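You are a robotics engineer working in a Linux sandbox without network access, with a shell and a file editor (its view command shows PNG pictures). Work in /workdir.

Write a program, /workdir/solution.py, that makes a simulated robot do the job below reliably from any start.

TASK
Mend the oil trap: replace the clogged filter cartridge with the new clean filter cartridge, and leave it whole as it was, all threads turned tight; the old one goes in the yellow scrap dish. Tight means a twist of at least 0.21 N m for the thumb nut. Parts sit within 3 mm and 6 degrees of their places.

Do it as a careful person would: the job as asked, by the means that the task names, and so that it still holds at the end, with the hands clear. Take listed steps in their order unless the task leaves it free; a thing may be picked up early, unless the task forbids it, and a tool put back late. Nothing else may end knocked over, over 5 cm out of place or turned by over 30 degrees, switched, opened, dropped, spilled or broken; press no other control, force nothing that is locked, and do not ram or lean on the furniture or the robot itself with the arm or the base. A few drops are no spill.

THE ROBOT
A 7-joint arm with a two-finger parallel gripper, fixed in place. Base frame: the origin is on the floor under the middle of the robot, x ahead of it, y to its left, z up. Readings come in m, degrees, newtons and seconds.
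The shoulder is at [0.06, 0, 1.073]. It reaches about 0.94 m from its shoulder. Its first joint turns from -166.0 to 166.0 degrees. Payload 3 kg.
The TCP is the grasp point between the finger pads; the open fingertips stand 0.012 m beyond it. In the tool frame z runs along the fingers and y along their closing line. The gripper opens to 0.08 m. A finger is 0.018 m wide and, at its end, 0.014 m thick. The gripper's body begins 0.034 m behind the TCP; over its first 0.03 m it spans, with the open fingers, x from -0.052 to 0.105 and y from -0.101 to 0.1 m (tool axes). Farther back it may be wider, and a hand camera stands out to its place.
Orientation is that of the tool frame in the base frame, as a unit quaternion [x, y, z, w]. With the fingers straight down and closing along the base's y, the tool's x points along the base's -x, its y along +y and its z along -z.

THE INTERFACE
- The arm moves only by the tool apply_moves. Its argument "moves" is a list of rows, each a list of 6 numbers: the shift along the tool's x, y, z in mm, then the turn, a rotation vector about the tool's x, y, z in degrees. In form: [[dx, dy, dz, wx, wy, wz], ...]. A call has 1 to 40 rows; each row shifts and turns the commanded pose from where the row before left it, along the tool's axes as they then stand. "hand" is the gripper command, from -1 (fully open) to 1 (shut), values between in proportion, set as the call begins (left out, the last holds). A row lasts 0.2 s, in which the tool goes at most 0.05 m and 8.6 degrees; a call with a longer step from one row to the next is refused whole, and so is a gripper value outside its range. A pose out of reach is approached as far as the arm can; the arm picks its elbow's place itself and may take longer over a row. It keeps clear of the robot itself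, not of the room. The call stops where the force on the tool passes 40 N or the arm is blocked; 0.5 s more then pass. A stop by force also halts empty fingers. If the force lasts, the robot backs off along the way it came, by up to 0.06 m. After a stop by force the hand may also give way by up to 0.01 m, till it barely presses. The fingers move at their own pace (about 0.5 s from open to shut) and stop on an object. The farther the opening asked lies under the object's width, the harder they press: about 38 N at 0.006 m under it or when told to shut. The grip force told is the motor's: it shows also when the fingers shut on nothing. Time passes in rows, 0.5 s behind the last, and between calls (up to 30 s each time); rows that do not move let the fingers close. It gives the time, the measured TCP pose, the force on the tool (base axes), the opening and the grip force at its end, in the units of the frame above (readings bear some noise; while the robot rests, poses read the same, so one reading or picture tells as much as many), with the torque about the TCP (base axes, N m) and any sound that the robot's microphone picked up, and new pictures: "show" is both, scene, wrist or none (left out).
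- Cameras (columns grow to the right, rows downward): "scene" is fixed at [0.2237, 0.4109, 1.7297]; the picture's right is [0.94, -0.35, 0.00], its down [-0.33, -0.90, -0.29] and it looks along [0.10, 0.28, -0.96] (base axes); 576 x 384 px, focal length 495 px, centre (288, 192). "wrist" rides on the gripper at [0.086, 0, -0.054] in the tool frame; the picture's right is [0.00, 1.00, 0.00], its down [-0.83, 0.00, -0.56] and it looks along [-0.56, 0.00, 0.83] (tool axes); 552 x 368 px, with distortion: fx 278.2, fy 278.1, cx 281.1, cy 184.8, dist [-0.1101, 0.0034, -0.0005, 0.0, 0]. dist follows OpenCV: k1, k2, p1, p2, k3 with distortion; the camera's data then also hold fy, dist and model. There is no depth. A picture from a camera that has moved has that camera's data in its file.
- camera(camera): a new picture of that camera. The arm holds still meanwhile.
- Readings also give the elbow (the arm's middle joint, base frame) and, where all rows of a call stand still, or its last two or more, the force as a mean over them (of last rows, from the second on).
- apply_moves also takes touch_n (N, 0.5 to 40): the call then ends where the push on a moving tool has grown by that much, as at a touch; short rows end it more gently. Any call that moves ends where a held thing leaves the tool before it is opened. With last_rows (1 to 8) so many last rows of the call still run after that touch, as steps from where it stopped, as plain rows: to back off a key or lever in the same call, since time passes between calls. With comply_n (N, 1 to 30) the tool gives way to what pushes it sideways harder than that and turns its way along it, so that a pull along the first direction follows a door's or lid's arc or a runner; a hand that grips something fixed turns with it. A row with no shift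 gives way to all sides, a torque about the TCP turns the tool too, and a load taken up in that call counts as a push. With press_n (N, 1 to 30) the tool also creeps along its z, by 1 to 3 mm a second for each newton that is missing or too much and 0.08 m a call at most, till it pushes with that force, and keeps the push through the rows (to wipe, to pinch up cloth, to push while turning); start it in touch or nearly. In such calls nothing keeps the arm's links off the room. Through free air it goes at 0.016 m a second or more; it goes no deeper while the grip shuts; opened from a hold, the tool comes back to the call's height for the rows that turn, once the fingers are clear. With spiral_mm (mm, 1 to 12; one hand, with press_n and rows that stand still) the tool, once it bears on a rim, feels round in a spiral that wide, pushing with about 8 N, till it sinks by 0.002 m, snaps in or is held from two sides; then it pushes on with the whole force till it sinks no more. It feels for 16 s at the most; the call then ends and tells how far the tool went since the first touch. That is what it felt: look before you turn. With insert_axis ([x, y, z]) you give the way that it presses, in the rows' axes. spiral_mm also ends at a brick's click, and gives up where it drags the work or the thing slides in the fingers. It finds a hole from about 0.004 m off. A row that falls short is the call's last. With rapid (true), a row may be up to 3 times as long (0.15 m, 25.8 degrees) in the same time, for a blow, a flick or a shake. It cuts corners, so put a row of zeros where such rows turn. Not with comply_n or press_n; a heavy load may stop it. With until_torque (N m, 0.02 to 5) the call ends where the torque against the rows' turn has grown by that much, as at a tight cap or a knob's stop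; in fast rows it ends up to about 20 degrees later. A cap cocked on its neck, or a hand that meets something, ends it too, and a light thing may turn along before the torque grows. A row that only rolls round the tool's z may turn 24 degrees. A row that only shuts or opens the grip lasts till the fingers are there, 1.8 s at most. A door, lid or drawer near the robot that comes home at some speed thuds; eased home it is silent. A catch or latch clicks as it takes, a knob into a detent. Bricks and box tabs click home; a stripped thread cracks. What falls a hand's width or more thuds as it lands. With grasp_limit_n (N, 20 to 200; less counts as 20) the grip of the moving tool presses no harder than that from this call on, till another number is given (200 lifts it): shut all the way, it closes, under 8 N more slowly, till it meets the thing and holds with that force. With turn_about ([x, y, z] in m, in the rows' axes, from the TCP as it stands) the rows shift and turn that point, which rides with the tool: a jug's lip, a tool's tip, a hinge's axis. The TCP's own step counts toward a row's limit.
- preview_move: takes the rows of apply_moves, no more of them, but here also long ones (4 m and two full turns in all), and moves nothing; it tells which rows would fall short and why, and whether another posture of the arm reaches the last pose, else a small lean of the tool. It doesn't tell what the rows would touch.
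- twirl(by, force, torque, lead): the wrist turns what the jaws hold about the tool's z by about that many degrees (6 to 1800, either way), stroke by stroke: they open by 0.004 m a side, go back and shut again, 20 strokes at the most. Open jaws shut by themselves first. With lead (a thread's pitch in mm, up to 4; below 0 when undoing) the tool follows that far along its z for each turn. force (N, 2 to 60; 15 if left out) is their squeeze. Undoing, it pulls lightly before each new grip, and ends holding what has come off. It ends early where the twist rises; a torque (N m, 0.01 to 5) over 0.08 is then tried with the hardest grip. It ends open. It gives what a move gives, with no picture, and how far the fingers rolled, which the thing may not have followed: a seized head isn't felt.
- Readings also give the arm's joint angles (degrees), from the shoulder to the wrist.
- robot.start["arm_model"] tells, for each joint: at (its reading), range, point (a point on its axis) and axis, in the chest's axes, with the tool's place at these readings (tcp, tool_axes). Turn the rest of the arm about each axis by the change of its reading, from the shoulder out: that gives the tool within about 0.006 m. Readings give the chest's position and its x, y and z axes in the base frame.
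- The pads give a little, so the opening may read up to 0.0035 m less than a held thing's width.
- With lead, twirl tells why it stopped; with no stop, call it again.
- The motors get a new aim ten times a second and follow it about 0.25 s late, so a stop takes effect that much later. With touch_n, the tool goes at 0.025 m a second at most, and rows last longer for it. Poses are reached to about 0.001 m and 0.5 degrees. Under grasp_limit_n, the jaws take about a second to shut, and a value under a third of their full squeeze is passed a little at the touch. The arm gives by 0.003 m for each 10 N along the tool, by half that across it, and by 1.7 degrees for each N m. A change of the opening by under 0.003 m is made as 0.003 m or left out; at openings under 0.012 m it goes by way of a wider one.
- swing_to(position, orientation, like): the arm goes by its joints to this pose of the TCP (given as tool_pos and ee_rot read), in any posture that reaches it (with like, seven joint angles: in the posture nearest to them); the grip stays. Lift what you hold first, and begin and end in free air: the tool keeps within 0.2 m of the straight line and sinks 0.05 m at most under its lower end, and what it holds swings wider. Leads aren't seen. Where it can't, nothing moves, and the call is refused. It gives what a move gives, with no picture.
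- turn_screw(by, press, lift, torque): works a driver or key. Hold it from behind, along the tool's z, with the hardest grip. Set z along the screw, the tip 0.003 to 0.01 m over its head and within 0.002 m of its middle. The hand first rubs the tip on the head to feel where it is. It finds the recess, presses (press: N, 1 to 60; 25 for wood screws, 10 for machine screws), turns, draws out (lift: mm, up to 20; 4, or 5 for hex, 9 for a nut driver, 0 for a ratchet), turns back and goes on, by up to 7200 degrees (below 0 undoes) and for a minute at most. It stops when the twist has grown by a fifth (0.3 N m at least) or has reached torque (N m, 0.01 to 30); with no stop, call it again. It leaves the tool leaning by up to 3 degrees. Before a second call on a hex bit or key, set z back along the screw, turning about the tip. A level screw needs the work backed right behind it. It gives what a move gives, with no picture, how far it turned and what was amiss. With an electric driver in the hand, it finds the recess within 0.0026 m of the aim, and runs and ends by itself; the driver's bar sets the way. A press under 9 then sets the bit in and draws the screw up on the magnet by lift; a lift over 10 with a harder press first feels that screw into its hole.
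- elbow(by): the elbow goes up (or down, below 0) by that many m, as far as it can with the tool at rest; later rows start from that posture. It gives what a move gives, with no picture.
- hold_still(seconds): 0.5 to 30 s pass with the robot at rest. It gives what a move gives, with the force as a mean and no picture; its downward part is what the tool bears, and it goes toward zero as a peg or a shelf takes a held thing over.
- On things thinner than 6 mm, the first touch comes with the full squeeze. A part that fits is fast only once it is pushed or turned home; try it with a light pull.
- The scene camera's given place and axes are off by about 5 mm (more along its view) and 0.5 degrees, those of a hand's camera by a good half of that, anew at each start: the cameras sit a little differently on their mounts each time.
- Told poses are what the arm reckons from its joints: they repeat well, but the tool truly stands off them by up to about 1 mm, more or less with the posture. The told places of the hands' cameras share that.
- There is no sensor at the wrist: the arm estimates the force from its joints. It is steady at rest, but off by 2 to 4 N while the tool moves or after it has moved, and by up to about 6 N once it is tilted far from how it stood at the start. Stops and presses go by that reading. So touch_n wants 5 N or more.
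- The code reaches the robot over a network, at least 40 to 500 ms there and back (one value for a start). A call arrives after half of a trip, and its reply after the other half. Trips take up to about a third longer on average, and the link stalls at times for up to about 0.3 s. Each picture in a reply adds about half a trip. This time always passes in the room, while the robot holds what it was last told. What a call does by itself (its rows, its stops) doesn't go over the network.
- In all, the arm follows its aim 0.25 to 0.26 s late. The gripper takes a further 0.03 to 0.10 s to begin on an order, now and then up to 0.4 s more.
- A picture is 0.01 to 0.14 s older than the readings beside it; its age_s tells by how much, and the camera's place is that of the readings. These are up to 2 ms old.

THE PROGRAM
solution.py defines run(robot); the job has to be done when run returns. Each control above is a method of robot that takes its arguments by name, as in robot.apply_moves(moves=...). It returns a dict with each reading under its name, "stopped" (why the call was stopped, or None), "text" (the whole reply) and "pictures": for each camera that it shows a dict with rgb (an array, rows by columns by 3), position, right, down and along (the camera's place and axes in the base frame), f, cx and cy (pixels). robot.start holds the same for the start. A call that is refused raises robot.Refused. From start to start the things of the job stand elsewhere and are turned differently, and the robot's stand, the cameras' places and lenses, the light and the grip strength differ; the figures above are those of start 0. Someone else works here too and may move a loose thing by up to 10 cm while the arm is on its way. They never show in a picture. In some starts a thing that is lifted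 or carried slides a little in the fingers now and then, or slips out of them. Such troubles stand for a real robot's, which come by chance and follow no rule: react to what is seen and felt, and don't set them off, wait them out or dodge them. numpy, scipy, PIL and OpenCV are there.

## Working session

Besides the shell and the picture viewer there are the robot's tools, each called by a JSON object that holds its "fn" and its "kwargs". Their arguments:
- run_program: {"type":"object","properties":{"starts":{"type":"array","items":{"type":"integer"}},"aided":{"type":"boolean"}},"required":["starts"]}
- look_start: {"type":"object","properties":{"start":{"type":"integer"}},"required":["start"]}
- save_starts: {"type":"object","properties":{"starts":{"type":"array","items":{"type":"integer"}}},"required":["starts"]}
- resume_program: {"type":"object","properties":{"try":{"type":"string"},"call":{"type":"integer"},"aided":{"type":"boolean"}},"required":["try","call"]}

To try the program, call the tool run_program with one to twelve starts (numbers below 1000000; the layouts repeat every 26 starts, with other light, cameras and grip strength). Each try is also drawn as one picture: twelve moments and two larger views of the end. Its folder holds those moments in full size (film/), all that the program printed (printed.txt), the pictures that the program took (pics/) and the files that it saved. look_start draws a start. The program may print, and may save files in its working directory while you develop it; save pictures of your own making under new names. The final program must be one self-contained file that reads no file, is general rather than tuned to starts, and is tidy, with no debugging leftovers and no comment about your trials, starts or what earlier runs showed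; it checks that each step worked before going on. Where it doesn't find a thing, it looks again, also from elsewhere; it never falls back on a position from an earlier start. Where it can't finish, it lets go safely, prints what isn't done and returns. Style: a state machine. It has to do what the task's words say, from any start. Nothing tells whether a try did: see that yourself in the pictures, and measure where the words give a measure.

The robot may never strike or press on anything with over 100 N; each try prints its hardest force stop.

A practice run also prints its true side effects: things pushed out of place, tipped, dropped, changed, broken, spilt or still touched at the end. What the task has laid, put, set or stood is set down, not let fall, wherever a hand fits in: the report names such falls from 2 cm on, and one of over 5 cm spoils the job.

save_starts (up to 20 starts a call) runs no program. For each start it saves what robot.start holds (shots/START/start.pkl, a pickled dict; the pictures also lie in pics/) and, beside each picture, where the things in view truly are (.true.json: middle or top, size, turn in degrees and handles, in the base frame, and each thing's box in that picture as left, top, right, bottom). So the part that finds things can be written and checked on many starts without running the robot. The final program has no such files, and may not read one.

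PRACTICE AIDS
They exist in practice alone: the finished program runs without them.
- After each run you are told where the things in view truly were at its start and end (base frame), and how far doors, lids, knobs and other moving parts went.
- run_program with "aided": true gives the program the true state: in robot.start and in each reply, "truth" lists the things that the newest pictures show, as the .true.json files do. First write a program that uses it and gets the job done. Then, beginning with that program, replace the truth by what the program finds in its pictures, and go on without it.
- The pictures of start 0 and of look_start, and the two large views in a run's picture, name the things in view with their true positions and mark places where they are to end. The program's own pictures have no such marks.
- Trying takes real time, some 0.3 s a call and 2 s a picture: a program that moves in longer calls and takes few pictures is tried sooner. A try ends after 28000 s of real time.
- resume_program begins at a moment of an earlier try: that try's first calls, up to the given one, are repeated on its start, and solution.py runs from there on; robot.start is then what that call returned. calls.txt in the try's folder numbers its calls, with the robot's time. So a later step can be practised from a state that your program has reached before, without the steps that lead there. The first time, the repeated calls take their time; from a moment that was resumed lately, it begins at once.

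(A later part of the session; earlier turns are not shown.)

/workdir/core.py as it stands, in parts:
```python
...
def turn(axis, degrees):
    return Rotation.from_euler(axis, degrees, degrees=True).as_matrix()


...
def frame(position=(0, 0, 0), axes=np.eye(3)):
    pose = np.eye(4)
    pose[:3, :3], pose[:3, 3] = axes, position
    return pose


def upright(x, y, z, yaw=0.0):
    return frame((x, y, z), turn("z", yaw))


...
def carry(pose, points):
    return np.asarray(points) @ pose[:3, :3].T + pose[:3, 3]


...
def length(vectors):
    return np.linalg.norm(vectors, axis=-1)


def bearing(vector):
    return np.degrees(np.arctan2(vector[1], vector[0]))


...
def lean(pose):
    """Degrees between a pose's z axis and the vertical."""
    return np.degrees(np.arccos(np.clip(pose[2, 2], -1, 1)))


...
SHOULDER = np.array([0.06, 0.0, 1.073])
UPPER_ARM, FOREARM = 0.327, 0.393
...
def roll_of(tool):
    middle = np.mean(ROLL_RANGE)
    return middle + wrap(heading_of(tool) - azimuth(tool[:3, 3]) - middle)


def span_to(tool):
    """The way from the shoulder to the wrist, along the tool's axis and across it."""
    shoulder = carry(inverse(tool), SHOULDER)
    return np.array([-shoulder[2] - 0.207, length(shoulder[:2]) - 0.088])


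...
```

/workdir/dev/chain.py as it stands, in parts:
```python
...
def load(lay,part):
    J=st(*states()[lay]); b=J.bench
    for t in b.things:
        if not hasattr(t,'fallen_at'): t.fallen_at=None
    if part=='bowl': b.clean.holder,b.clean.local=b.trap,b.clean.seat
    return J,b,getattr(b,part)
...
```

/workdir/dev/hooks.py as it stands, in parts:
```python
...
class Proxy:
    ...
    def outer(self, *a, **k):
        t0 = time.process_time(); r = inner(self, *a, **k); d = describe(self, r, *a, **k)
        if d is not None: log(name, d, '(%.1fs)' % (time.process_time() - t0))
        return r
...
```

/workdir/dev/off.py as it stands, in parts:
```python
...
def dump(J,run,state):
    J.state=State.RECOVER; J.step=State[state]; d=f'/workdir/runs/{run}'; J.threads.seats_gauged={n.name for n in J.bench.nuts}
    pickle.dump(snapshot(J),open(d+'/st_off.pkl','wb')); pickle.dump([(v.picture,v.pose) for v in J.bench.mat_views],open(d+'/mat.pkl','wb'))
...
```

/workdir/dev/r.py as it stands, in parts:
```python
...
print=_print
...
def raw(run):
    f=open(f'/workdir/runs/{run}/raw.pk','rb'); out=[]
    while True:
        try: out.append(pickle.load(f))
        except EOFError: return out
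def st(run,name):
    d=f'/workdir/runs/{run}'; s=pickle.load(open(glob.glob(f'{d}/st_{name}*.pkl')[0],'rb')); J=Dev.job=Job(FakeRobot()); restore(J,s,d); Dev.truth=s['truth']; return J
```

```bash
cd /workdir && W=260 dev/lg 076_start505 0 24 all | head -120; cat dev/r.py
```

```text
[0 0] ===== SURVEY
[1 1] . hold_ 0 {'seconds': 0.5} -> [ 464.5 258.2 1029.8] F [0.1, 0.0, 0.1] w 0.08
[2 1] spot oil trap 0.87 [0.98, 0.98, 0.85, 0.87] err [-17.3 7.4 -0.5] dyaw 0.1
[2 1] spot scrap dish 1.06 [1.06] err [-19. 7.5 0. ] tilt 0.0/None dyaw 1.0
[2 1] spot clean cartridge 1.09 [1.09] err [-16.4 9.6 -8. ]
[2 1] ===== CALIBRATE
[3 13] . apply 1 [0. 0. 0. 0. 0. 0.] {'hand': -1, gl: 200} -> [ 464.5 258.2 1029.8] F [0.0, 0.0, 0.1] w 0.08
[4 14] . apply 2 [0. 0. 0. 0. 0. 0.] {'touch_n': 22} -> [ 464.5 258.2 1029.8] F [0.0, 0.1, 0.0] w 0.08
[5 16] . swing 0 {'position': [0.33, 0.44, 1.07], 'orientation': [-0.49, 0.87, 0.0, 0.0], 'like': [58.14, -8.0, 0.0, 128.0, 0.0, 60.0, -0.0]} -> [ 334. 441.8 1073.1] F [0.4, 1.1, 0.4] w 0.08
[6 18] . apply 8 [-146.2 47.1 172.9 0.1 -0.3 62.1] {} -> [441.8 563.7 900.1] F [0.8, 0.1, 1.1] w 0.08
[7 19] . apply 1 [ 2. -0.4 0.1 -0.1 0.3 -0.4] {} -> [439.2 563.2 900.3] F [0.5, 0.1, 0.5] w 0.08
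[8 19] spot oil trap 0.97 [0.37, 0.97] err [-0.1 -2. -2.3] dyaw 0.1
[9 24] . apply 15 [ -3. -16.2 0.2 -0. -0.1 -118.1] {} -> [456.4 553.7 900.2] F [0.8, 1.2, -0.4] w 0.08
[10 24] spot oil trap 1.00 [0.38, 1.0] err [ 1.7 1.5 -1.8] dyaw -0.0
[11 28] . apply 15 [ 1.1 -3.3 0.1 -0.1 0.1 -115. ] {} -> [458.3 557.5 899.7] F [1.2, 0.5, -0.6] w 0.08
[12 28] spot oil trap 0.92 [0.92, 0.92] err [-1.5 1.4 -2.2] dyaw -0.1
[12 28] calibrate True [2.21, 0.66, -1.27, -0.01, 0.01, -0.54] err [-0. 0.3 -0.5] dyaw 0.5
[12 28] ===== READY_CARTRIDGE
[13 31] !! TRUE clean cartridge at rest [-0.9 -2.6 8. 0. ] [0.708, 0.581, 0.753] 0 -162.0
[13 31] . apply 1 [0. 0. 0. 0. 0. 0.] {'hand': -0.3, gl: 200} -> [458.5 557.7 900. ] F [1.4, 0.4, -0.3] w 0.0519
[14 34] . apply 10 [196.2 120.3 85.3 -10.9 40. 30.1] {} -> [708.5 583.8 883. ] F [0.4, 1.6, -0.3] w 0.0519
[15 34] spot clean cartridge 1.40 [1.4] err [-0.8 -0.2 -8. ]
[16 35] . apply 1 [-1.7 2.3 -1.4 -0. 0.1 -0.1] {} -> [706.8 581. 883. ] F [0.7, 1.3, -0.5] w 0.0519
[17 40] . apply 26 [-78.3 0.1 93.6 0. 0. -0. ] {'touch_n': 11} -> [708.4 580.5 787.6] F [1.3, 0.7, -0.8] w 0.0519 ['the forearm leant on something, up to 17 N', 'stopped in row 22: the arm was blocked; the commanded pose is now the measured one']
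[17 40] PRINT Trying to stand the clean cartridge within reach: something is in the way of the hand.
[17 40] ===== RECOVER
[18 45] . apply 21 [ 61.1 0. -73.2 0. 0. 0. ] {'touch_n': 22} -> [708.9 580.3 885. ] F [1.3, 0.0, -0.2] w 0.0519
[18 45] ===== READY_CARTRIDGE
[19 46] . apply 1 [0. 0. 0. 0. 0. 0.] {'hand': -0.3, gl: 200} -> [708.8 580.3 884.9] F [1.3, 0.2, 0.0] w 0.0519
[20 46] . apply 1 [-1.6 -0.8 -0. 0. 0.1 -0.1] {} -> [707.1 580.9 883.4] F [1.4, 0.1, 0.3] w 0.0519
[21 46] spot clean cartridge 1.34 [1.34] err [-2. 0.6 -8. ]
[22 48] . apply 1 [-0.7 -1. -0.6 0. 0. 0. ] {} -> [705.6 582.3 883.4] F [1.3, 0.1, 0.4] w 0.0519
[23 52] . apply 26 [-78.6 0.4 93.7 0. 0. 0. ] {'touch_n': 11} -> [709.8 580.8 789.6] F [1.4, 0.0, 0.9] w 0.0519 ['the forearm leant on something, up to 26 N', 'stopped in row 23: the arm was blocked (forearm on something outside); the commanded pose is now the
[23 52] PRINT Trying to stand the clean cartridge within reach: something is in the way of the hand.
[23 52] ===== RECOVER
[24 57] . apply 20 [ 60.3 -0.1 -71.4 0. 0. -0. ] {'touch_n': 22} -> [708.7 581.5 883.6] F [0.3, 1.1, -0.9] w 0.0519 ['the forearm leant on something, up to 13 N']
[24 57] ===== READY_CARTRIDGE
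"offline replay: J,v = at('020_start3', 18)"
import sys,os,subprocess; sys.path.insert(0,'/workdir/dev')
import pickle,glob,json,time,numpy as np,cv2
src=''.join(open(f).read() for f in sorted(glob.glob('/workdir/src/*.py')))+open('/workdir/dev/hooks.py').read()
exec(compile(src,'prog','exec'),globals())
print=_print
np.set_printoptions(precision=2,suppress=True,linewidth=200)
class FakeRobot:
    start=dict(tool_pos=[0,0,1],ee_rot=[0,1,0,0],width=0.08); start['joint angles']=[0]*7
    class Refused(Exception): pass
def at(run,n):
    d=f'/workdir/runs/{run}'; s=pickle.load(open(f'{d}/v_{n:03d}.pkl','rb')); J=Dev.job=Job(FakeRobot()); restore(J,s,d); Dev.truth=s['truth']
    vs=[r[0] for r in raw(run) if r[1]=="camera"]; f=sorted(glob.glob(f"{d}/pics/*.json"),key=lambda f:int(os.path.basename(f).split("_")[0]))[vs.index(n)-len(vs)]
    P=json.load(open(f)); P['rgb']=cv2.imread(f[:-4]+'png')[:,:,::-1]
    v=View(P); v.raw=P['rgb']; v.told=v.pose.copy(); v.pose=v.pose@J.eyes.corrections[s['camera']]; v.truth=s['truth']
    return J,v
def views(run): return sorted(int(os.path.basename(f)[2:-4]) for f in glob.glob(f'/workdir/runs/{run}/v_*.pkl'))
def true_pose(thing):
    ts=[t for t in Dev.truth if t['name']==TRUE[thing.name]]
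    if not ts: return None
    t=min(ts,key=lambda t:length(thing.middle-t.get('centre',t.get('top'))))
    return upright(*(np.array(t['centre'])-thing.shape.middle),t['yaw'])
def draw(sightings,x,scale=3,im=None):
    v=sightings[0].view
    if im is None: im=cv2.resize(v.raw[:,:,::-1].copy(),None,fx=scale,fy=scale,interpolation=cv2.INTER_CUBIC)
    for s in sightings:
        m=s.misfit(x); px=s.view.pixels(carry(s.placed(x),s.points))
        for p,e,t in zip(px,m,s.trust):
            cv2.circle(im,tuple(int(round(c*16)) for c in (p+0.5)*scale-0.5),16,(0,255,0) if abs(e)<0.7 and t>0.4 else (0,255,255) if abs(e)<1.5 and t>0.2 else (0,0,255),-1,cv2.LINE_AA,4)
    return im
def overlay(v,shape,pose,bl=(),scale=3,im=None):
    I=inverse(v.pose); s=Sighting(v,shape,lambda x:I@pose,[(a,I@b) for a,b in bl]); s.measure(0,2)
    return draw([s],0,scale,im=im)
def cut(im,v,p,r=70,scale=3):
    c=np.clip(v.project(np.array(p)),r,[v.rgb.shape[1]-r,v.rgb.shape[0]-r]).astype(int)
    return im[(c[1]-r)*scale:(c[1]+r)*scale,(c[0]-r)*scale:(c[0]+r)*scale]
def sheet(ims,cols,out='/tmp/a.png'):
    H=max(i.shape[0] for i in ims);W=max(i.shape[1] for i in ims)
    ims=[np.pad(i,((0,H-i.shape[0]),(0,W-i.shape[1]),(0,0))) for i in ims]
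    while len(ims)%cols: ims.append(ims[0]*0)
    cv2.imwrite(out,np.vstack([np.hstack(ims[i:i+cols]) for i in range(0,len(ims),cols)]))
@cache
def raw(run):
    f=open(f'/workdir/runs/{run}/raw.pk','rb'); out=[]
    while True:
        try: out.append(pickle.load(f))
        except EOFError: return out
def st(run,name):
    d=f'/workdir/runs/{run}'; s=pickle.load(open(glob.glob(f'{d}/st_{name}*.pkl')[0],'rb')); J=Dev.job=Job(FakeRobot()); restore(J,s,d); Dev.truth=s['truth']; return J
```

View /workdir/runs/076_start505/film.png

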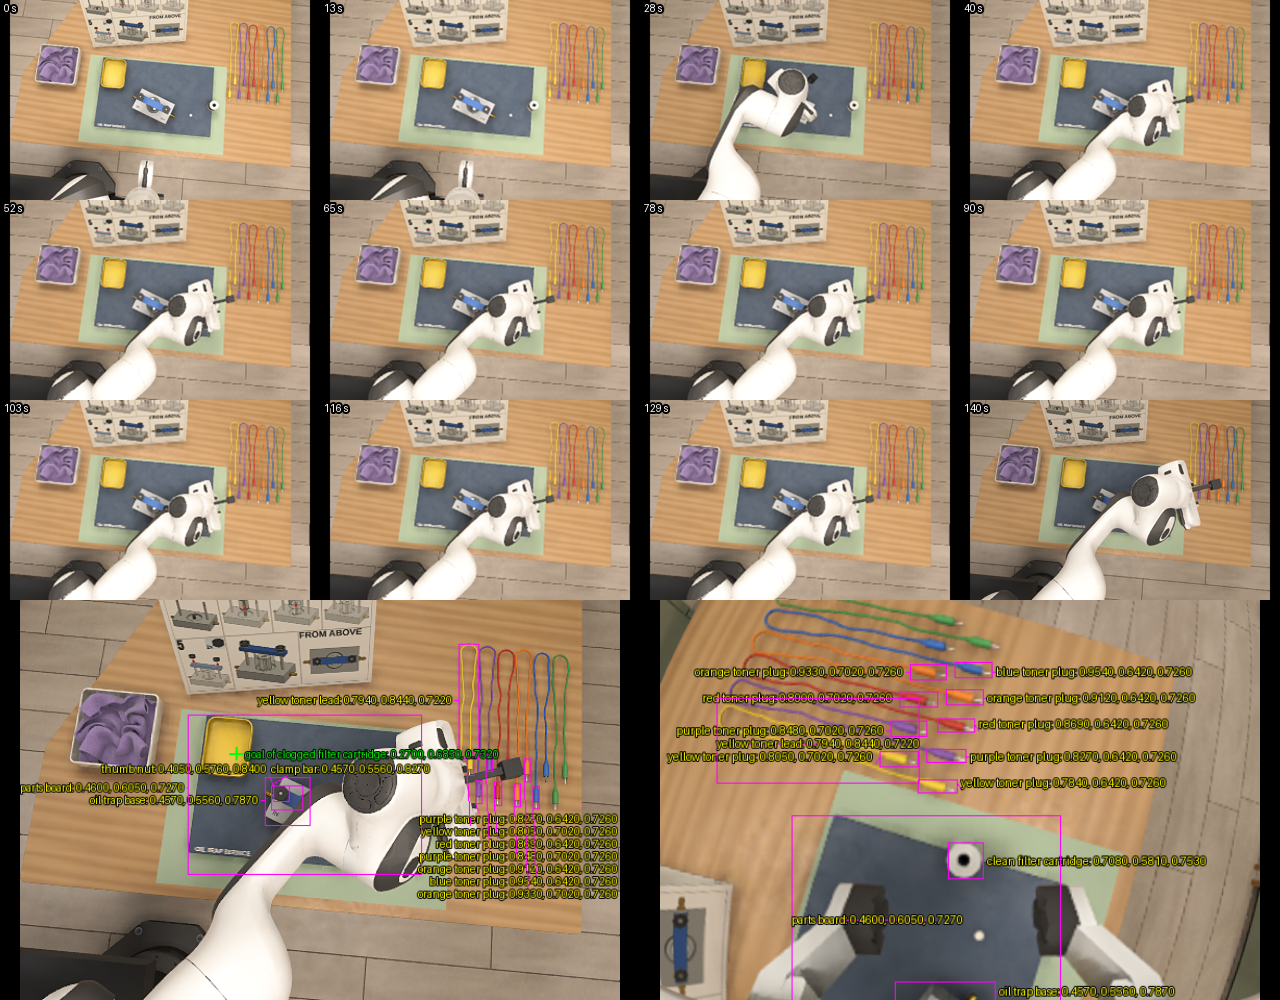

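```bash
cd /workdir && cat > /tmp/fk.py <<'E'
exec(open('/workdir/dev/r.py').read())
R=raw('076_start505')
print(R[0][:2], type(R[0]), len(R[0]))
for r in R[:30]:
    if r[0] in (16,17,23):
        print(r[0],r[1]); 
        for x in r[2:]:
            if isinstance(x,dict): print({k:v for k,v in x.items() if k not in('pictures','truth','moves')})
import glob
f=sorted(glob.glob('/workdir/shots/*/start.pkl'))
print(len(f)); s=pickle.load(open(f[0],'rb')); print(s['arm_model'])
E
python3 /tmp/fk.py; cat src/b_parts.py | sed -n 1,145p
```

```text
(1, 'hold_still') <class 'tuple'> 4
16 apply_moves
{}
{'stopped': None, 'text': "time_s: 35.0\ntool_pos: [0.7068, 0.581, 0.883]\nee_rot: [0.929, 0.138, 0.338, -0.05]\nwrist_force: [0.7, 1.3, -0.5]\nmoment: [-0.01, 0.15, -0.01]\nwidth: 0.0519\ngrip_force: 0.1\njoint angles: [38.2, 62.1, 7.0, 60.4, -48.7, 27.6, -119.5]\nelbow: [0.303, 0.2041, 1.148]\njoints allow a turn about the tool's z of: [280.0, -90.0]\nchest position: [0.0001, 0.0, 1.0729]\nchest axes: [[1.0, 0.0, 0.0], [0.0, 1.0, 0.0], [0.0, 0.0, 1.0]]", 'time_s': 35.0, 'tool_pos': [0.7068, 0.581, 0.883], 'ee_rot': [0.929, 0.138, 0.338, -0.05], 'wrist_force': [0.7, 1.3, -0.5], 'moment': [-0.01, 0.15, -0.01], 'width': 0.0519, 'grip_force': 0.1, 'joint angles': [38.2, 62.1, 7.0, 60.4, -48.7, 27.6, -119.5], 'elbow': [0.303, 0.2041, 1.148], "joints allow a turn about the tool's z of": [280.0, -90.0], 'chest position': [0.0001, 0.0, 1.0729], 'chest axes': [[1.0, 0.0, 0.0], [0.0, 1.0, 0.0], [0.0, 0.0, 1.0]]}
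17 apply_moves
{'touch_n': 11}
{'stopped': 'stopped in row 22: the arm was blocked; the commanded pose is now the measured one', 'text': "time_s: 39.9\ntool_pos: [0.7084, 0.5805, 0.7876]\nee_rot: [0.93, 0.138, 0.337, -0.05]\nwrist_force: [1.3, 0.7, -0.8]\nmoment: [-0.02, 0.06, 0.08]\nwidth: 0.0519\ngrip_force: 0.1\njoint angles: [39.6, 75.5, 4.6, 49.5, -49.4, 24.8, -117.5]\nelbow: [0.3081, 0.2129, 1.072]\njoints allow a turn about the tool's z of: [270.0, -90.0]\nthe forearm leant on something, up to 17 N\nchest position: [0.0001, -0.0001, 1.0729]\nchest axes: [[1.0, 0.0, 0.0], [0.0, 1.0, 0.0001], [0.0, -0.0001, 1.0]]\nstops so far: 1\nstopped in row 22: the arm was blocked; the commanded pose is now the measured one", 'time_s': 39.9, 'tool_pos': [0.7084, 0.5805, 0.7876], 'ee_rot': [0.93, 0.138, 0.337, -0.05], 'wrist_force': [1.3, 0.7, -0.8], 'moment': [-0.02, 0.06, 0.08], 'width': 0.0519, 'grip_force': 0.1, 'joint angles': [39.6, 75.5, 4.6, 49.5, -49.4, 24.8, -117.5], 'elbow': [0.3081, 0.2129, 1.072], "joints allow a turn about the tool's z of": [270.0, -90.0], 'the forearm leant on something, up to 17 N': '', 'chest position': [0.0001, -0.0001, 1.0729], 'chest axes': [[1.0, 0.0, 0.0], [0.0, 1.0, 0.0001], [0.0, -0.0001, 1.0]], 'stops so far': 1, 'stopped in row 22': 'the arm was blocked; the commanded pose is now the measured one'}
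23 apply_moves
{'touch_n': 11}
{'stopped': 'stopped in row 23: the arm was blocked (forearm on something outside); the commanded pose is now the measured one', 'text': "time_s: 52.5\ntool_pos: [0.7098, 0.5808, 0.7896]\nee_rot: [0.929, 0.137, 0.34, -0.051]\nwrist_force: [1.4, 0.0, 0.9]\nmoment: [-0.04, 0.13, -0.01]\nwidth: 0.0519\ngrip_force: 0.1\njoint angles: [39.6, 75.8, 4.6, 48.9, -49.3, 24.9, -117.6]\nelbow: [0.3069, 0.213, 1.071]\njoints allow a turn about the tool's z of: [270.0, -90.0]\nthe forearm leant on something, up to 26 N\nchest position: [-0.0, -0.0003, 1.0729]\nchest axes: [[1.0, 0.0, 0.0001], [0.0, 1.0, 0.0003], [-0.0001, -0.0003, 1.0]]\nstops so far: 2\nstopped in row 23: the arm was blocked (forearm on something outside); the commanded pose is now the measured one", 'time_s': 52.5, 'tool_pos': [0.7098, 0.5808, 0.7896], 'ee_rot': [0.929, 0.137, 0.34, -0.051], 'wrist_force': [1.4, 0.0, 0.9], 'moment': [-0.04, 0.13, -0.01], 'width': 0.0519, 'grip_force': 0.1, 'joint angles': [39.6, 75.8, 4.6, 48.9, -49.3, 24.9, -117.6], 'elbow': [0.3069, 0.213, 1.071], "joints allow a turn about the tool's z of": [270.0, -90.0], 'the forearm leant on something, up to 26 N': '', 'chest position': [-0.0, -0.0003, 1.0729], 'chest axes': [[1.0, 0.0, 0.0001], [0.0, 1.0, 0.0003], [-0.0001, -0.0003, 1.0]], 'stops so far': 2, 'stopped in row 23': 'the arm was blocked (forearm on something outside); the commanded pose is now the measured one'}
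138
{'at': [75.59, -30.29, 8.42, 149.86, 4.84, 60.35, 80.38], 'range': [[-164.0, 164.0], [-99.0, 99.0], [-164.0, 164.0], [6.0, 174.0], [-164.0, 164.0], [-33.0, 179.0], [-209.0, 119.0]], 'point': [[0.06, 0.0, 0.0], [0.06, 0.0, 0.0], [0.0203, -0.1544, 0.2729], [0.0262, -0.0831, 0.314], [0.0813, 0.287, 0.1949], [0.0813, 0.287, 0.1949], [0.0959, 0.3736, 0.0877]], 'axis': [[0.0, 0.0, 1.0], [-0.9686, 0.2488, 0.0], [-0.1255, -0.4886, 0.8635], [-0.9896, 0.1236, -0.0739], [0.144, 0.8562, -0.4961], [-0.9862, 0.1656, -0.0005], [0.0003, -0.0017, -1.0]], 'slides': [False, False, False, False, False, False, False], 'tcp': [0.0959, 0.3735, -0.0123], 'tool_axes': [[-1.0, -0.0015, -0.0003], [-0.0015, 1.0, -0.0017], [0.0003, -0.0017, -1.0]]}


# ----------------------------------------------------------------- the things
# Each thing's frame stands in the middle of its foot; lengths are in metres.

def ramp(value, low, high):
    return np.clip((value - low) / (high - low), 0, 1)


def tones(rgb):
    """Brightness, blueness and greenness of colours."""
    red, green, blue = np.moveaxis(np.log(rgb + 6.0), -1, 0)
    return rgb[..., 1], blue - red, green - (red + blue) / 2


def slate(light, blue, green):
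    return ramp(blue, -0.12, -0.02) * ramp(blue, 0.75, 0.6) * ramp(light, 165, 145) * ramp(light, 40, 55) \
        * ramp(np.abs(green), 0.12, 0.08)


def cobalt(light, blue, green):
    return ramp(blue, 0.1, 0.55) * ramp(light, 35, 50)


def yellow(light, blue, green):
    return ramp(green, 0.13, 0.22) * ramp(blue, -0.3, -0.5)


def pale(light, blue, green):
    return ramp(light, 85, 130) * ramp(blue, -0.5, -0.35) * ramp(np.abs(green), 0.12, 0.07)


def charcoal(light, blue, green):
    return ramp(light, 150, 120) * ramp(blue, 0.2, 0.05) * ramp(blue, -0.55, -0.4) * ramp(np.abs(green), 0.14, 0.08)


def ashen(light, blue, green):
    return ramp(light, 15, 30) * ramp(blue, 0.2, 0.08) * ramp(blue, -0.6, -0.45) * ramp(np.abs(green), 0.13, 0.08)


def smoky(light, blue, green):
    return ramp(blue, -0.45, -0.3) * ramp(light, 200, 170) * ramp(light, 30, 45) * ramp(green, -0.08, 0.03)


def brown(light, blue, green):
    return ramp(blue, -0.1, -0.3) * ramp(green, 0.2, 0.13)


def mint(light, blue, green):
    return ramp(green, 0.06, 0.1) * ramp(blue, -0.55, -0.45)


def ring(radius, z, spacing=0.002, at=(0, 0)):
    return Solid(z, z, radius=radius, at=at).rim(z, spacing)


def patch(half_x, half_y, z, count=(4, 3)):
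    return [(x, y, z) for x in np.linspace(-half_x, half_x, count[0]) for y in np.linspace(-half_y, half_y, count[1])]


BOARD_TOP = 0.728
BOARD_THICKNESS = 0.008
STUD_SPACING = 0.056
STUD_TOP = 0.117
BLOCK_TOP = 0.0344
RECESS_FLOOR = 0.027
BAR_SEAT = 0.093
NUT_SEAT = 0.105
THREAD_LENGTH = 0.007
THREAD_PITCH = 0.00125
DISH_FLOOR = 0.004
FINGERTIP = 0.012


def board_shape():
    slab = Solid(-BOARD_THICKNESS, 0, (0.25, 0.155))
    return Shape([slab], [slab.rim(0, 0.01)], spots=patch(0.235, 0.14, 0, (9, 6)), paint=slate)


def leaflet_shape():
    """The leaflet leans back from its foot, behind the board; the board's y points away from the robot."""
    return Shape([Solid(0, top, (0.25, 0.01), at=(0, y)) for y, top in ((0.01, 0.04), (0.035, 0.11), (0.065, 0.26))])


def base_shape():
    block = Solid(0, BLOCK_TOP, (0.078, 0.046))
    barbs = Solid(0.01, 0.026, (0.101, 0.007))
    studs = [Solid(BLOCK_TOP, STUD_TOP, radius=0.004, at=(side * STUD_SPACING, 0)) for side in (-1, 1)]
    lines = [block.rim(BLOCK_TOP, 0.003), block.rim(0, 0.006), ring(0.0305, BLOCK_TOP, 0.004)]
    return Shape([block, barbs, *studs], lines, spots=patch(0.06, 0.037, BLOCK_TOP, (4, 2)), paint=pale, crisp=0.75)


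def bar_shape():
    bar = Solid(0, 0.012, (0.071, 0.013))
    holes = [ring(0.0058, 0.012, 0.0015, (side * STUD_SPACING, 0)) for side in (-1, 1)]
    return Shape([bar], [bar.rim(0.012, 0.002), bar.rim(0, 0.003), *holes], spots=patch(0.035, 0.007, 0.012, (5, 2)),
                 paint=cobalt)


def nut_shape():
    head, hub = Solid(0.005, 0.015, radius=0.0141), Solid(0, 0.005, radius=0.008)
    lines = [head.rim(0.015, 0.0015), head.rim(0.005, 0.002), ring(0.0045, 0.015, 0.001), ring(0.0045, 0, 0.001)]
    return Shape([head, hub], lines, [head], ring(0.009, 0.015, 0.008)[0], charcoal, crisp=0.58)


def cartridge_shape(paint):
    caps = [Solid(0, 0.0033, radius=0.0189), Solid(0.0467, 0.05, radius=0.0189)]
    pleats = Solid(0.0033, 0.0467, radius=0.0183)
    lines = [ring(0.0189, z) for z in (0, 0.0467, 0.05)] + [ring(0.0073, z) for z in (0, 0.05)]
    spots = np.vstack([ring(0.011, z, 0.02)[0] for z in (0.012, 0.03, 0.046)])
    return Shape([*caps, pleats], lines, [pleats], spots, paint, crisp=0.6)


def bowl_shape():
    wall, crown = Solid(0, 0.0615, radius=0.029), Solid(0.0615, 0.066, radius=0.0255)
    lines = [wall.rim(0, 0.002), wall.rim(wall.top, 0.002), crown.rim(crown.top, 0.002)]
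    spots = np.vstack([ring(0.018, z, 0.02)[0] for z in (0.015, 0.035, 0.055)])
    return Shape([wall, crown], lines, [wall], spots, smoky, glass=True, crisp=0.36)


def dish_shape():
    tray = Solid(0, 0.024, (0.032, 0.047), 0.018)
    return Shape([tray], [tray.rim(0.024, 0.004)], spots=patch(0.025, 0.04, 0.016), paint=yellow)


def finger_solids(opening):
    """Each finger steps outward from its pad toward the gripper's body."""
    steps = ((-0.005, FINGERTIP, 0, 0.0137), (-0.012, -0.005, 0.009, 0.0195), (-0.019, -0.012, 0.012, 0.024),
             (-0.034, -0.019, 0.004, 0.027))
    return [Solid(foot, top, (0.009, (far - near) / 2), at=(0, side * (opening + near + far) / 2))
            for side in (-1, 1) for foot, top, near, far in steps]


@cache
def hand_shape(opening):
    body = Solid(-0.11, -0.035, (0.018, 0.09), 0.01)
    plug = Solid(-0.11, -0.05, (0.012, 0.017), at=(-0.04, 0))
    camera = Solid(-0.11, -0.05, (0.038, 0.016), at=(0.067, 0))
    wrist = Solid(-0.25, -0.11, radius=0.06)
    return Shape([*finger_solids(opening), body, plug, camera, wrist])


BOARD, BASE, BAR, NUT, BOWL, DISH = board_shape(), base_shape(), bar_shape(), nut_shape(), bowl_shape(), dish_shape()
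CLEAN, CLOGGED, LEAFLET = cartridge_shape(ashen), cartridge_shape(brown), leaflet_shape()
PEG = Shape([Solid(0, 0.006, radius=0.012, at=(0.162, -0.07))])  # in the board's frame
```

```bash
cd /workdir && cat > dev/fk.py <<'E'
import glob,pickle
M=pickle.load(open(sorted(glob.glob('/workdir/shots/*/start.pkl'))[0],'rb'))['arm_model']
def fk(q):
    T=np.eye(4); P=[];A=[]
    for a,p,ax,qq in zip(M['at'],M['point'],M['axis'],q):
        P.append(carry(T,np.array(p))+(0,0,1.073)); A.append(T[:3,:3]@ax)
        Rr=Rotation.from_rotvec(np.array(ax)*(qq-a),degrees=True).as_matrix()
        T=T@frame(p,Rr)@frame(-np.array(p))
    return np.array(P),np.array(A),carry(T,np.array(M['tcp']))+(0,0,1.073)
E
cat > /tmp/fk.py <<'E'
exec(open('/workdir/dev/r.py').read()); exec(open('/workdir/dev/fk.py').read())
np.set_printoptions(precision=3)
P,A,t=fk([39.6, 75.5, 4.6, 49.5, -49.4, 24.8, -117.5])
print(P,A,t)
J=st('076_start505','017')
for n in J.bench.nuts+[J.bench.bar]:
    sk=carry(n.pose,n.shape.skin); d=sk-P[5]; al=d@A[5]; rad=length(d-np.outer(al,A[5])); i=rad.argmin(); print(n.name,sk[i],al[i],rad[i], 'along forearm',d[i]@A[4], length(d).min())
E
python3 /tmp/fk.py; ls runs/076_start505/film
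```

```text
[[0.06  0.    1.073]
 [0.06  0.    1.073]
 [0.296 0.195 1.152]
 [0.307 0.213 1.072]
 [0.574 0.458 0.921]
 [0.574 0.458 0.921]
 [0.647 0.562 0.865]] [[ 0.     0.     1.   ]
 [-0.638  0.771  0.   ]
 [ 0.746  0.617  0.25 ]
 [-0.651  0.755  0.078]
 [ 0.592  0.569 -0.571]
 [-0.785  0.244 -0.57 ]
 [ 0.615  0.187 -0.766]] [0.708 0.581 0.788]
first thumb nut [0.403 0.562 0.838] 0.2061887676338223 0.0640585574984262 along forearm 0.005036264276282189 0.20517667880559862
second thumb nut [0.501 0.525 0.848] 0.11457845294130146 0.04314179936456125 along forearm 0.03655371914528749 0.11390133142836706
clamp bar [0.471 0.537 0.833] 0.14987018800686489 0.04471386794289685 along forearm 0.033977191158024236 0.12099280210898451
00_0s.png
01_13s.png
02_28s.png
03_40s.png
04_52s.png
05_65s.png
06_78s.png
07_90s.png
08_103s.png
09_116s.png
10_129s.png
11_140s.png
```

```bash
cd /workdir && sed -n 1,219p src/a_geom.py
```

```text
"""Mends the oil trap: opens it, puts the clogged cartridge in the scrap dish, fits the clean one and closes it again.

The state machine is the class Job at the end. It works through Handling and Threads, which move the Arm, look with
the Eyes and keep what they know of the things in the Bench.
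"""

from contextlib import contextmanager, suppress
from copy import copy
from enum import Enum
from functools import cache, cached_property
from itertools import islice, product

import cv2
import numpy as np
from scipy.spatial.transform import Rotation


# ------------------------------------------------------------------ geometry

UP = np.array([0.0, 0.0, 1.0])


def turn(axis, degrees):
    return Rotation.from_euler(axis, degrees, degrees=True).as_matrix()


def tilted(degrees):
    """Axes whose z leans toward the base's x by an angle, while their own x stays level."""
    return turn("zy", (90, degrees))


def frame(position=(0, 0, 0), axes=np.eye(3)):
    pose = np.eye(4)
    pose[:3, :3], pose[:3, 3] = axes, position
    return pose


def upright(x, y, z, yaw=0.0):
    return frame((x, y, z), turn("z", yaw))


def nudge(step):
    """The pose of a shift (m) and a rotation vector (degrees)."""
    return frame(step[:3], Rotation.from_rotvec(step[3:], degrees=True).as_matrix())


def inverse(pose):
    return frame(-pose[:3, :3].T @ pose[:3, 3], pose[:3, :3].T)


def step_between(pose, other):
    step = inverse(pose) @ other
    return np.r_[step[:3, 3], Rotation.from_matrix(step[:3, :3]).as_rotvec(degrees=True)]


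def blend(pose, other, share):
    return pose @ nudge(step_between(pose, other) * share)


def close_by(pose, other, distance=0.008, angle=8):
    step = step_between(pose, other)
    return length(step[:3]) < distance and length(step[3:]) < angle


def carry(pose, points):
    return np.asarray(points) @ pose[:3, :3].T + pose[:3, 3]


def carry_all(poses, points):
    return np.einsum("nij,pj->npi", poses[:, :3, :3], points, optimize=True) + poses[:, None, :3, 3]


def raised(pose, height):
    return frame(UP * height) @ pose


def length(vectors):
    return np.linalg.norm(vectors, axis=-1)


def bearing(vector):
    return np.degrees(np.arctan2(vector[1], vector[0]))


def wrap(degrees, period=360.0):
    return (degrees + period / 2) % period - period / 2


def lean(pose):
    """Degrees between a pose's z axis and the vertical."""
    return np.degrees(np.arccos(np.clip(pose[2, 2], -1, 1)))


class Solid:
    """A prism along z over a rounded rectangle: a box, a cylinder or a tray."""

    def __init__(self, foot, top, half=(0, 0), radius=0.0, at=(0, 0)):
        self.foot, self.top, self.radius = foot, top, radius
        self.half, self.at = np.array(half, float), np.array(at, float)

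    def moved(self, shift):
        return Solid(self.foot + shift[2], self.top + shift[2], self.half, self.radius, self.at + shift[:2])

    def beside(self, points):
        out = np.abs(points[..., :2] - self.at) - self.half
        return length(np.maximum(out, 0)) + np.minimum(out.max(-1), 0) - self.radius

    def distance(self, points):
        return np.maximum(self.beside(points), np.maximum(self.foot - points[..., 2], points[..., 2] - self.top))

    def hides(self, points, eye, margin):
        """Whether the prism, grown by a margin, lies between the points and the eye."""
        ways = eye - points + 1e-9
        ends = (np.array([self.foot - margin, self.top + margin]) - points[:, 2:]) / ways[:, 2:]
        level = length(ways[:, :2])
        nearest = ((self.at - points[:, :2]) * ways[:, :2]).sum(1) / level ** 2
        reach = (length(self.half) + self.radius + margin) / level
        first = np.max([ends.min(1), nearest - reach, 0.001 / length(ways)], 0)
        last = np.min([ends.max(1), nearest + reach, np.ones(len(points))], 0)
        path = points + np.linspace(first, last, 11)[..., None] * ways
        return (first < last) & (self.beside(path) < margin).any(0)

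    def rim(self, z, spacing):
        """Line pieces (middle, direction) round the prism at a height."""
        middles, ways = [], []
        for quarter in range(4):
            spin = turn("z", 90 * quarter)[:2, :2]
            across, along = np.roll(self.half, quarter)
            for share in shares(2 * along, spacing):
                middles.append(spin @ (across + self.radius, along * (2 * share - 1)))
                ways.append(spin[:, 1])
            for share in shares(self.radius * np.pi / 2, spacing):
                out = turn("z", 90 * share)[:2, :2]
                middles.append(spin @ ((across, along) + self.radius * out[:, 0]))
                ways.append(spin @ out[:, 1])
        return np.insert(np.array(middles) + self.at, 2, z, 1), np.insert(np.array(ways), 2, 0, 1)

    def flanks(self, eye, spacing):
        """Line pieces of the two sides that bound a cylinder as seen from the eye."""
        sight = eye[:2] - self.at
        swing = np.degrees(np.arccos(min(1.0, self.radius / length(sight))))
        middles = [(*(self.at + self.radius * turn("z", bearing(sight) + side * swing)[:2, 0]),
                    self.foot + share * (self.top - self.foot))
                   for side in (-1, 1) for share in shares(self.top - self.foot, spacing)]
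        return np.array(middles), np.tile(UP, (len(middles), 1))


def shares(span, spacing):
    count = int(np.ceil(span / spacing))
    return (np.arange(count) + 0.5) / max(count, 1)


class Shape:
    """The solids that a thing fills, and the edges and the colour by which a camera knows it."""

    def __init__(self, solids, lines=(), flanks=(), spots=(), paint=None, glass=False, crisp=0.85):
        self.solids, self.lines, self.flanks = solids, list(lines), flanks
        self.spots, self.paint, self.glass = np.array(spots), paint, glass
        self.crisp = crisp  # the support that a good picture gives its outline
        self.round = bool(flanks)
        self.height = max(solid.top for solid in solids)
        self.middle = UP * (self.height + min(solid.foot for solid in solids)) / 2
        self.span = max(length(np.abs(solid.at) + solid.half) + solid.radius for solid in solids)
        self.half_width = max(solid.half[1] + solid.radius for solid in solids)

    @cached_property
    def skin(self):
        return np.vstack([solid.rim(z, 0.008)[0] for solid in self.solids
                          for z in np.linspace(solid.foot, solid.top, 2 + int((solid.top - solid.foot) / 0.025))])

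    def lies(self, pose):
        """Whether it is on its side at a pose."""
        return abs(pose[2, 2]) < (0.55 if self.round else abs(pose[2, 1]))

    def flipped(self, pose):
        return pose @ frame(2 * self.middle, turn("y", 180))

    def levelled(self, pose):
        """A pose, turned about the shape's middle until it stands or lies level."""
        upward = pose[2, 2] * pose[:3, 2]
        if self.lies(pose):
            upward = UP - pose[2, 2] * pose[:3, 2] if self.round else pose[2, 1] * pose[:3, 1]
        pivot = frame(carry(pose, self.middle), turn("z", bearing(upward)))
        return pivot @ frame(axes=turn("y", -bearing((upward[2], length(upward[:2]))))) @ inverse(pivot) @ pose

    def with_part(self, shape, place, outlined):
        """This shape with an upright part on it, whose edges may count as its own."""
        whole = copy(self)
        whole.solids = self.solids + [solid.moved(place[:3, 3]) for solid in shape.solids]
        if outlined:
            whole.lines = self.lines + [(carry(place, points), ways @ place[:3, :3].T) for points, ways in shape.lines]
        return whole

    def distance(self, points):
        return np.min([solid.distance(points) for solid in self.solids], axis=0)

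    def hides(self, points, eye, margin=-0.0002):
        """Whether the shape lies between the points and the eye (all in its own frame)."""
        return np.any([solid.hides(points, eye, margin) for solid in self.solids], axis=0)

    def edges(self, eye):
        """The edge pieces that show from the eye; of glass only the outer contour."""
        pieces = self.lines + [solid.flanks(eye, 0.002) for solid in self.flanks]
        points, ways = (np.vstack(column) for column in zip(*pieces))
        keep = ~self.hides(points, eye)
        if self.glass:
            keep &= ~self.hides(points, 2 * points - eye)
        return points[keep], ways[keep]


def gap(shape, pose, other, other_pose):
    """The room between two shapes; below 0 where they overlap."""
    between = inverse(other_pose) @ pose
    return min(other.distance(carry(between, shape.skin)).min(),
               shape.distance(carry(inverse(between), other.skin)).min())


def underside(shape, pose):
    return carry(pose, shape.skin)[:, 2].min()
```

```bash
cd /workdir && cat > /tmp/col.py <<'E'
exec(open('/workdir/dev/r.py').read())
out=[];lean_=[]
for d in sorted(glob.glob('/workdir/runs/*/raw.pk')):
    run=d.split('/')[-2]
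    try: R=raw(run)
    except Exception as e: print(run,e); continue
    for r in R:
        x=r[-1]
        if isinstance(x,dict) and 'joint angles' in x:
            out.append((run,r[0],x['tool_pos'],x['ee_rot'],x['joint angles']))
            if 'leant' in x['text'] or 'blocked' in x['text']: lean_.append((run,r[0],x['tool_pos'],x['joint angles'],[l for l in x['text'].split('\n') if 'leant' in l or 'blocked' in l]))
pickle.dump(out,open('/tmp/joints.pkl','wb')); print(len(out))
for l in lean_: print(l)
E
python3 /tmp/col.py | cut -c1-260 | head -70
```

```text
40802
('049_start318', 239, [0.1754, 0.4197, 0.8187], [-38.7, -26.4, 118.2, 152.7, -40.3, 4.1, 108.2], ["stopped in row 15: the arm was blocked (arm near the robot's body); the commanded pose is now the measured one"])
('049_start323', 16, [0.7077, 0.58, 0.7866], [39.1, 75.5, 5.6, 49.6, -50.9, 25.2, -116.8], ['the forearm leant on something, up to 13 N', 'stopped in row 21: the arm was blocked; the commanded pose is now the measured one'])
('068_start407', 7, [0.0388, 0.1788, 1.3909], [101.7, -56.1, -7.3, 115.3, 7.9, 115.0, 5.5], ['stopped: the arm was blocked; the commanded pose is now the measured one'])
('076_start505', 17, [0.7084, 0.5805, 0.7876], [39.6, 75.5, 4.6, 49.5, -49.4, 24.8, -117.5], ['the forearm leant on something, up to 17 N', 'stopped in row 22: the arm was blocked; the commanded pose is now the measured one'])
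('076_start505', 23, [0.7098, 0.5808, 0.7896], [39.6, 75.8, 4.6, 48.9, -49.3, 24.9, -117.6], ['the forearm leant on something, up to 26 N', 'stopped in row 23: the arm was blocked (forearm on something outside); the commanded pose is now the measured one'])
('076_start505', 24, [0.7087, 0.5815, 0.8836], [38.2, 62.5, 7.0, 59.7, -48.5, 27.7, -119.6], ['the forearm leant on something, up to 13 N'])
('076_start505', 29, [0.7118, 0.5806, 0.7871], [39.6, 76.4, 4.4, 48.2, -49.3, 24.7, -117.4], ['the forearm leant on something, up to 25 N', 'stopped in row 23: the arm was blocked; the commanded pose is now the measured one'])
('076_start505', 30, [0.7096, 0.5805, 0.8843], [38.2, 62.3, 6.7, 60.0, -48.8, 27.2, -119.0], ['the forearm leant on something, up to 8 N'])
('076_start505', 35, [0.7116, 0.581, 0.7886], [39.5, 76.3, 4.6, 48.1, -49.2, 24.7, -117.8], ['the forearm leant on something, up to 33 N', 'stopped in row 23: the arm was blocked (forearm on something outside); the commanded pose is now the measured one'])
('076_start505', 36, [0.7106, 0.581, 0.8834], [38.1, 62.7, 6.9, 59.5, -48.6, 27.3, -119.6], ['the forearm leant on something, up to 8 N'])
('076_start505', 41, [0.7121, 0.5796, 0.7875], [39.4, 76.4, 4.6, 48.1, -49.1, 25.0, -117.9], ['the forearm leant on something, up to 29 N', 'stopped in row 23: the arm was blocked (forearm on something outside); the commanded pose is now the measured one'])
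('076_start505', 42, [0.7105, 0.5801, 0.8834], [38.0, 62.6, 7.0, 59.6, -48.5, 27.7, -119.7], ['the forearm leant on something, up to 7 N'])
('076_start505', 47, [0.7134, 0.5796, 0.7864], [39.3, 76.9, 4.8, 47.4, -48.9, 24.8, -118.2], ['the forearm leant on something, up to 29 N', 'stopped in row 24: the arm was blocked (forearm on something outside); the commanded pose is now the measured one'])
('076_start505', 48, [0.7118, 0.5796, 0.8815], [37.9, 63.0, 7.0, 59.2, -48.4, 27.4, -119.9], ['the forearm leant on something, up to 10 N'])
('076_start505', 53, [0.7089, 0.5815, 0.7873], [39.4, 76.0, 4.9, 48.9, -49.1, 24.3, -118.0], ['the forearm leant on something, up to 23 N', 'stopped in row 23: the arm was blocked (forearm on something outside); the commanded pose is now the measured one'])
('076_start505', 59, [0.7075, 0.5807, 0.7872], [39.7, 75.5, 4.4, 49.5, -49.4, 24.9, -117.2], ['the forearm leant on something, up to 26 N', 'stopped in row 22: the arm was blocked; the commanded pose is now the measured one'])
```

```bash
cd /workdir && cat > /tmp/wm.py <<'E'
exec(open('/workdir/dev/r.py').read()); exec(open('/workdir/dev/fk.py').read())
def wrist_of(tool):
    way = carry(tool, (0, 0, -0.207)) - SHOULDER
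    span = length(span_to(tool))
    dip = np.degrees(np.arccos(min(1, (FOREARM ** 2 + span ** 2 - UPPER_ARM ** 2) / (2 * FOREARM * span)))) + 12
    wrist = carry(tool, (0, 0, -0.207))
    for _ in range(N):
        way = wrist - SHOULDER
        forearm = turn("yz", (dip - bearing((length(way[:2]), way[2])), bearing(way)))[:, 0]
        pose = tool @ upright(0, 0, -0.207, bearing(forearm @ tool[:3, :3])) @ frame((-0.088, 0, 0), turn("x", 90))
        wrist = pose[:3, 3]
    return pose
D=pickle.load(open('/tmp/joints.pkl','rb'))
L=[]
for run,n,p,q,j in D:
    T=frame(p,Rotation.from_quat(q).as_matrix())
    if lean(T)<165 and p[2]<0.83: L.append((run,n,T,j))
print(len(L))
for N in (1,2,3,5):
    E=[]
    for run,n,T,j in L:
        P,A,t=fk(j); W=wrist_of(T)
        tip=P[5]+0.13*A[5]; tip2=carry(W,(0,0,0.13))
        E.append((length(P[5]-W[:3,3]),length(tip-tip2),(tip-tip2)[2],tip[2],P[5][2],180-lean(T),j[5],j[2]))
    E=np.array(E); print(N,np.percentile(E[:,:3],[1,10,50,90,99],axis=0).T*1000)
np.set_printoptions(precision=3)
seen=set()
for i in np.argsort(E[:,3]):
    if L[i][0] in seen: continue
    seen.add(L[i][0]); print(L[i][:2],E[i],round(roll_of(L[i][2])))
    if len(seen)>25: break
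E
python3 /tmp/wm.py
```

```text
595
1 [[   0.61    3.08   18.22   72.76  173.53]
 [   0.81    5.83   32.88  130.03  308.6 ]
 [-116.95  -50.29  -11.02    6.94   18.97]]
2 [[   0.49    2.89   15.43   61.55  173.52]
 [   0.67    4.84   27.36  109.54  309.37]
 [-112.41  -40.08   -5.22   10.28   18.88]]
3 [[   0.48    3.07   15.74   66.09  174.57]
 [   0.52    5.3    28.03  117.92  311.57]
 [-112.92  -42.66   -5.95    8.73   18.18]]
5 [[   0.45    3.09   15.69   65.55  174.68]
 [   0.48    5.33   28.02  116.96  311.76]
 [-112.79  -42.25   -5.94    9.28   18.2 ]]
('074_start417', 336) [  0.06    0.107  -0.092   0.809   0.912  61.568  41.    -57.5  ] 94
('074_start420', 279) [ 0.042  0.076 -0.067  0.84   0.926 62.058 67.6   49.9  ] 148
('041_start234', 267) [  0.014   0.025  -0.022   0.84    0.916  62.484  77.9   -22.5  ] 73
('076_start505', 29) [ 0.001  0.001  0.     0.843  0.918 40.497 24.7    4.4  ] 155
('049_start323', 16) [ 0.001  0.001  0.001  0.846  0.92  39.934 25.2    5.6  ] 155
('073_start414', 266) [ 0.039  0.069 -0.061  0.848  0.929 62.076 80.5   54.4  ] 139
('045_start24', 195) [ 0.001  0.002  0.002  0.849  0.919 62.562 82.6   11.6  ] 91
('074_start416', 265) [  0.018   0.031  -0.028   0.851   0.931  62.113  84.5   -28.1  ] 65
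('023_start22', 16) [ 0.003  0.005  0.002  0.854  0.877 40.425 10.2   -1.4  ] -5
('069_start413', 89) [  0.11    0.196  -0.071   0.855   0.911  27.975 -17.8   -33.6  ] -18
('022_start0', 59) [ 0.005  0.01  -0.009  0.855  0.92  62.508 78.2   -9.1  ] 77
('049_start312', 98) [  0.006   0.011  -0.009   0.855   0.924  62.269  53.1   -13.3  ] 118
('074_start418', 317) [  0.012   0.021  -0.018   0.856   0.932  61.959  69.1   -21.   ] 85
('068_start403', 334) [  0.02    0.035  -0.031   0.856   0.932  62.018  54.9   -33.6  ] 93
('069_start412', 28) [  0.081   0.144  -0.081   0.858   0.937  37.873 -17.1   -54.2  ] -36
('041_start48', 18) [ 0.015  0.027  0.012  0.858  0.87  40.206 11.2   -7.6  ] -5
('063_start360', 18) [ 0.017  0.029  0.012  0.859  0.87  40.034 10.9   -7.8  ] -5
('054_start334', 19) [ 0.017  0.029  0.013  0.86   0.869 40.212 11.    -8.   ] -5
('074_start442', 38) [ 0.004  0.007 -0.006  0.86   0.924 61.992 68.8   14.4  ] 113
('048_start308', 18) [ 0.014  0.026  0.012  0.861  0.872 39.858 10.4   -7.   ] -5
('069_start411', 92) [  0.065   0.116  -0.041   0.861   0.922  27.943   8.7   -35.1  ] -59
('069_start408', 132) [ 0.027  0.049 -0.036  0.861  0.923 47.953 52.1   34.2  ] 142
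('069_start409', 105) [  0.071   0.127  -0.051   0.865   0.926  28.182 -14.3   -36.8  ] -24
('068_start402', 280) [  0.105   0.187  -0.079   0.866   0.927  28.01    9.1   133.6  ] -81
('070_start393', 195) [ 0.006  0.01  -0.007  0.868  0.939 49.919 67.3   -9.2  ] 84
('074_start415', 261) [  0.159   0.284  -0.113   0.869   0.914  27.994 -24.7   -28.   ] 0
```

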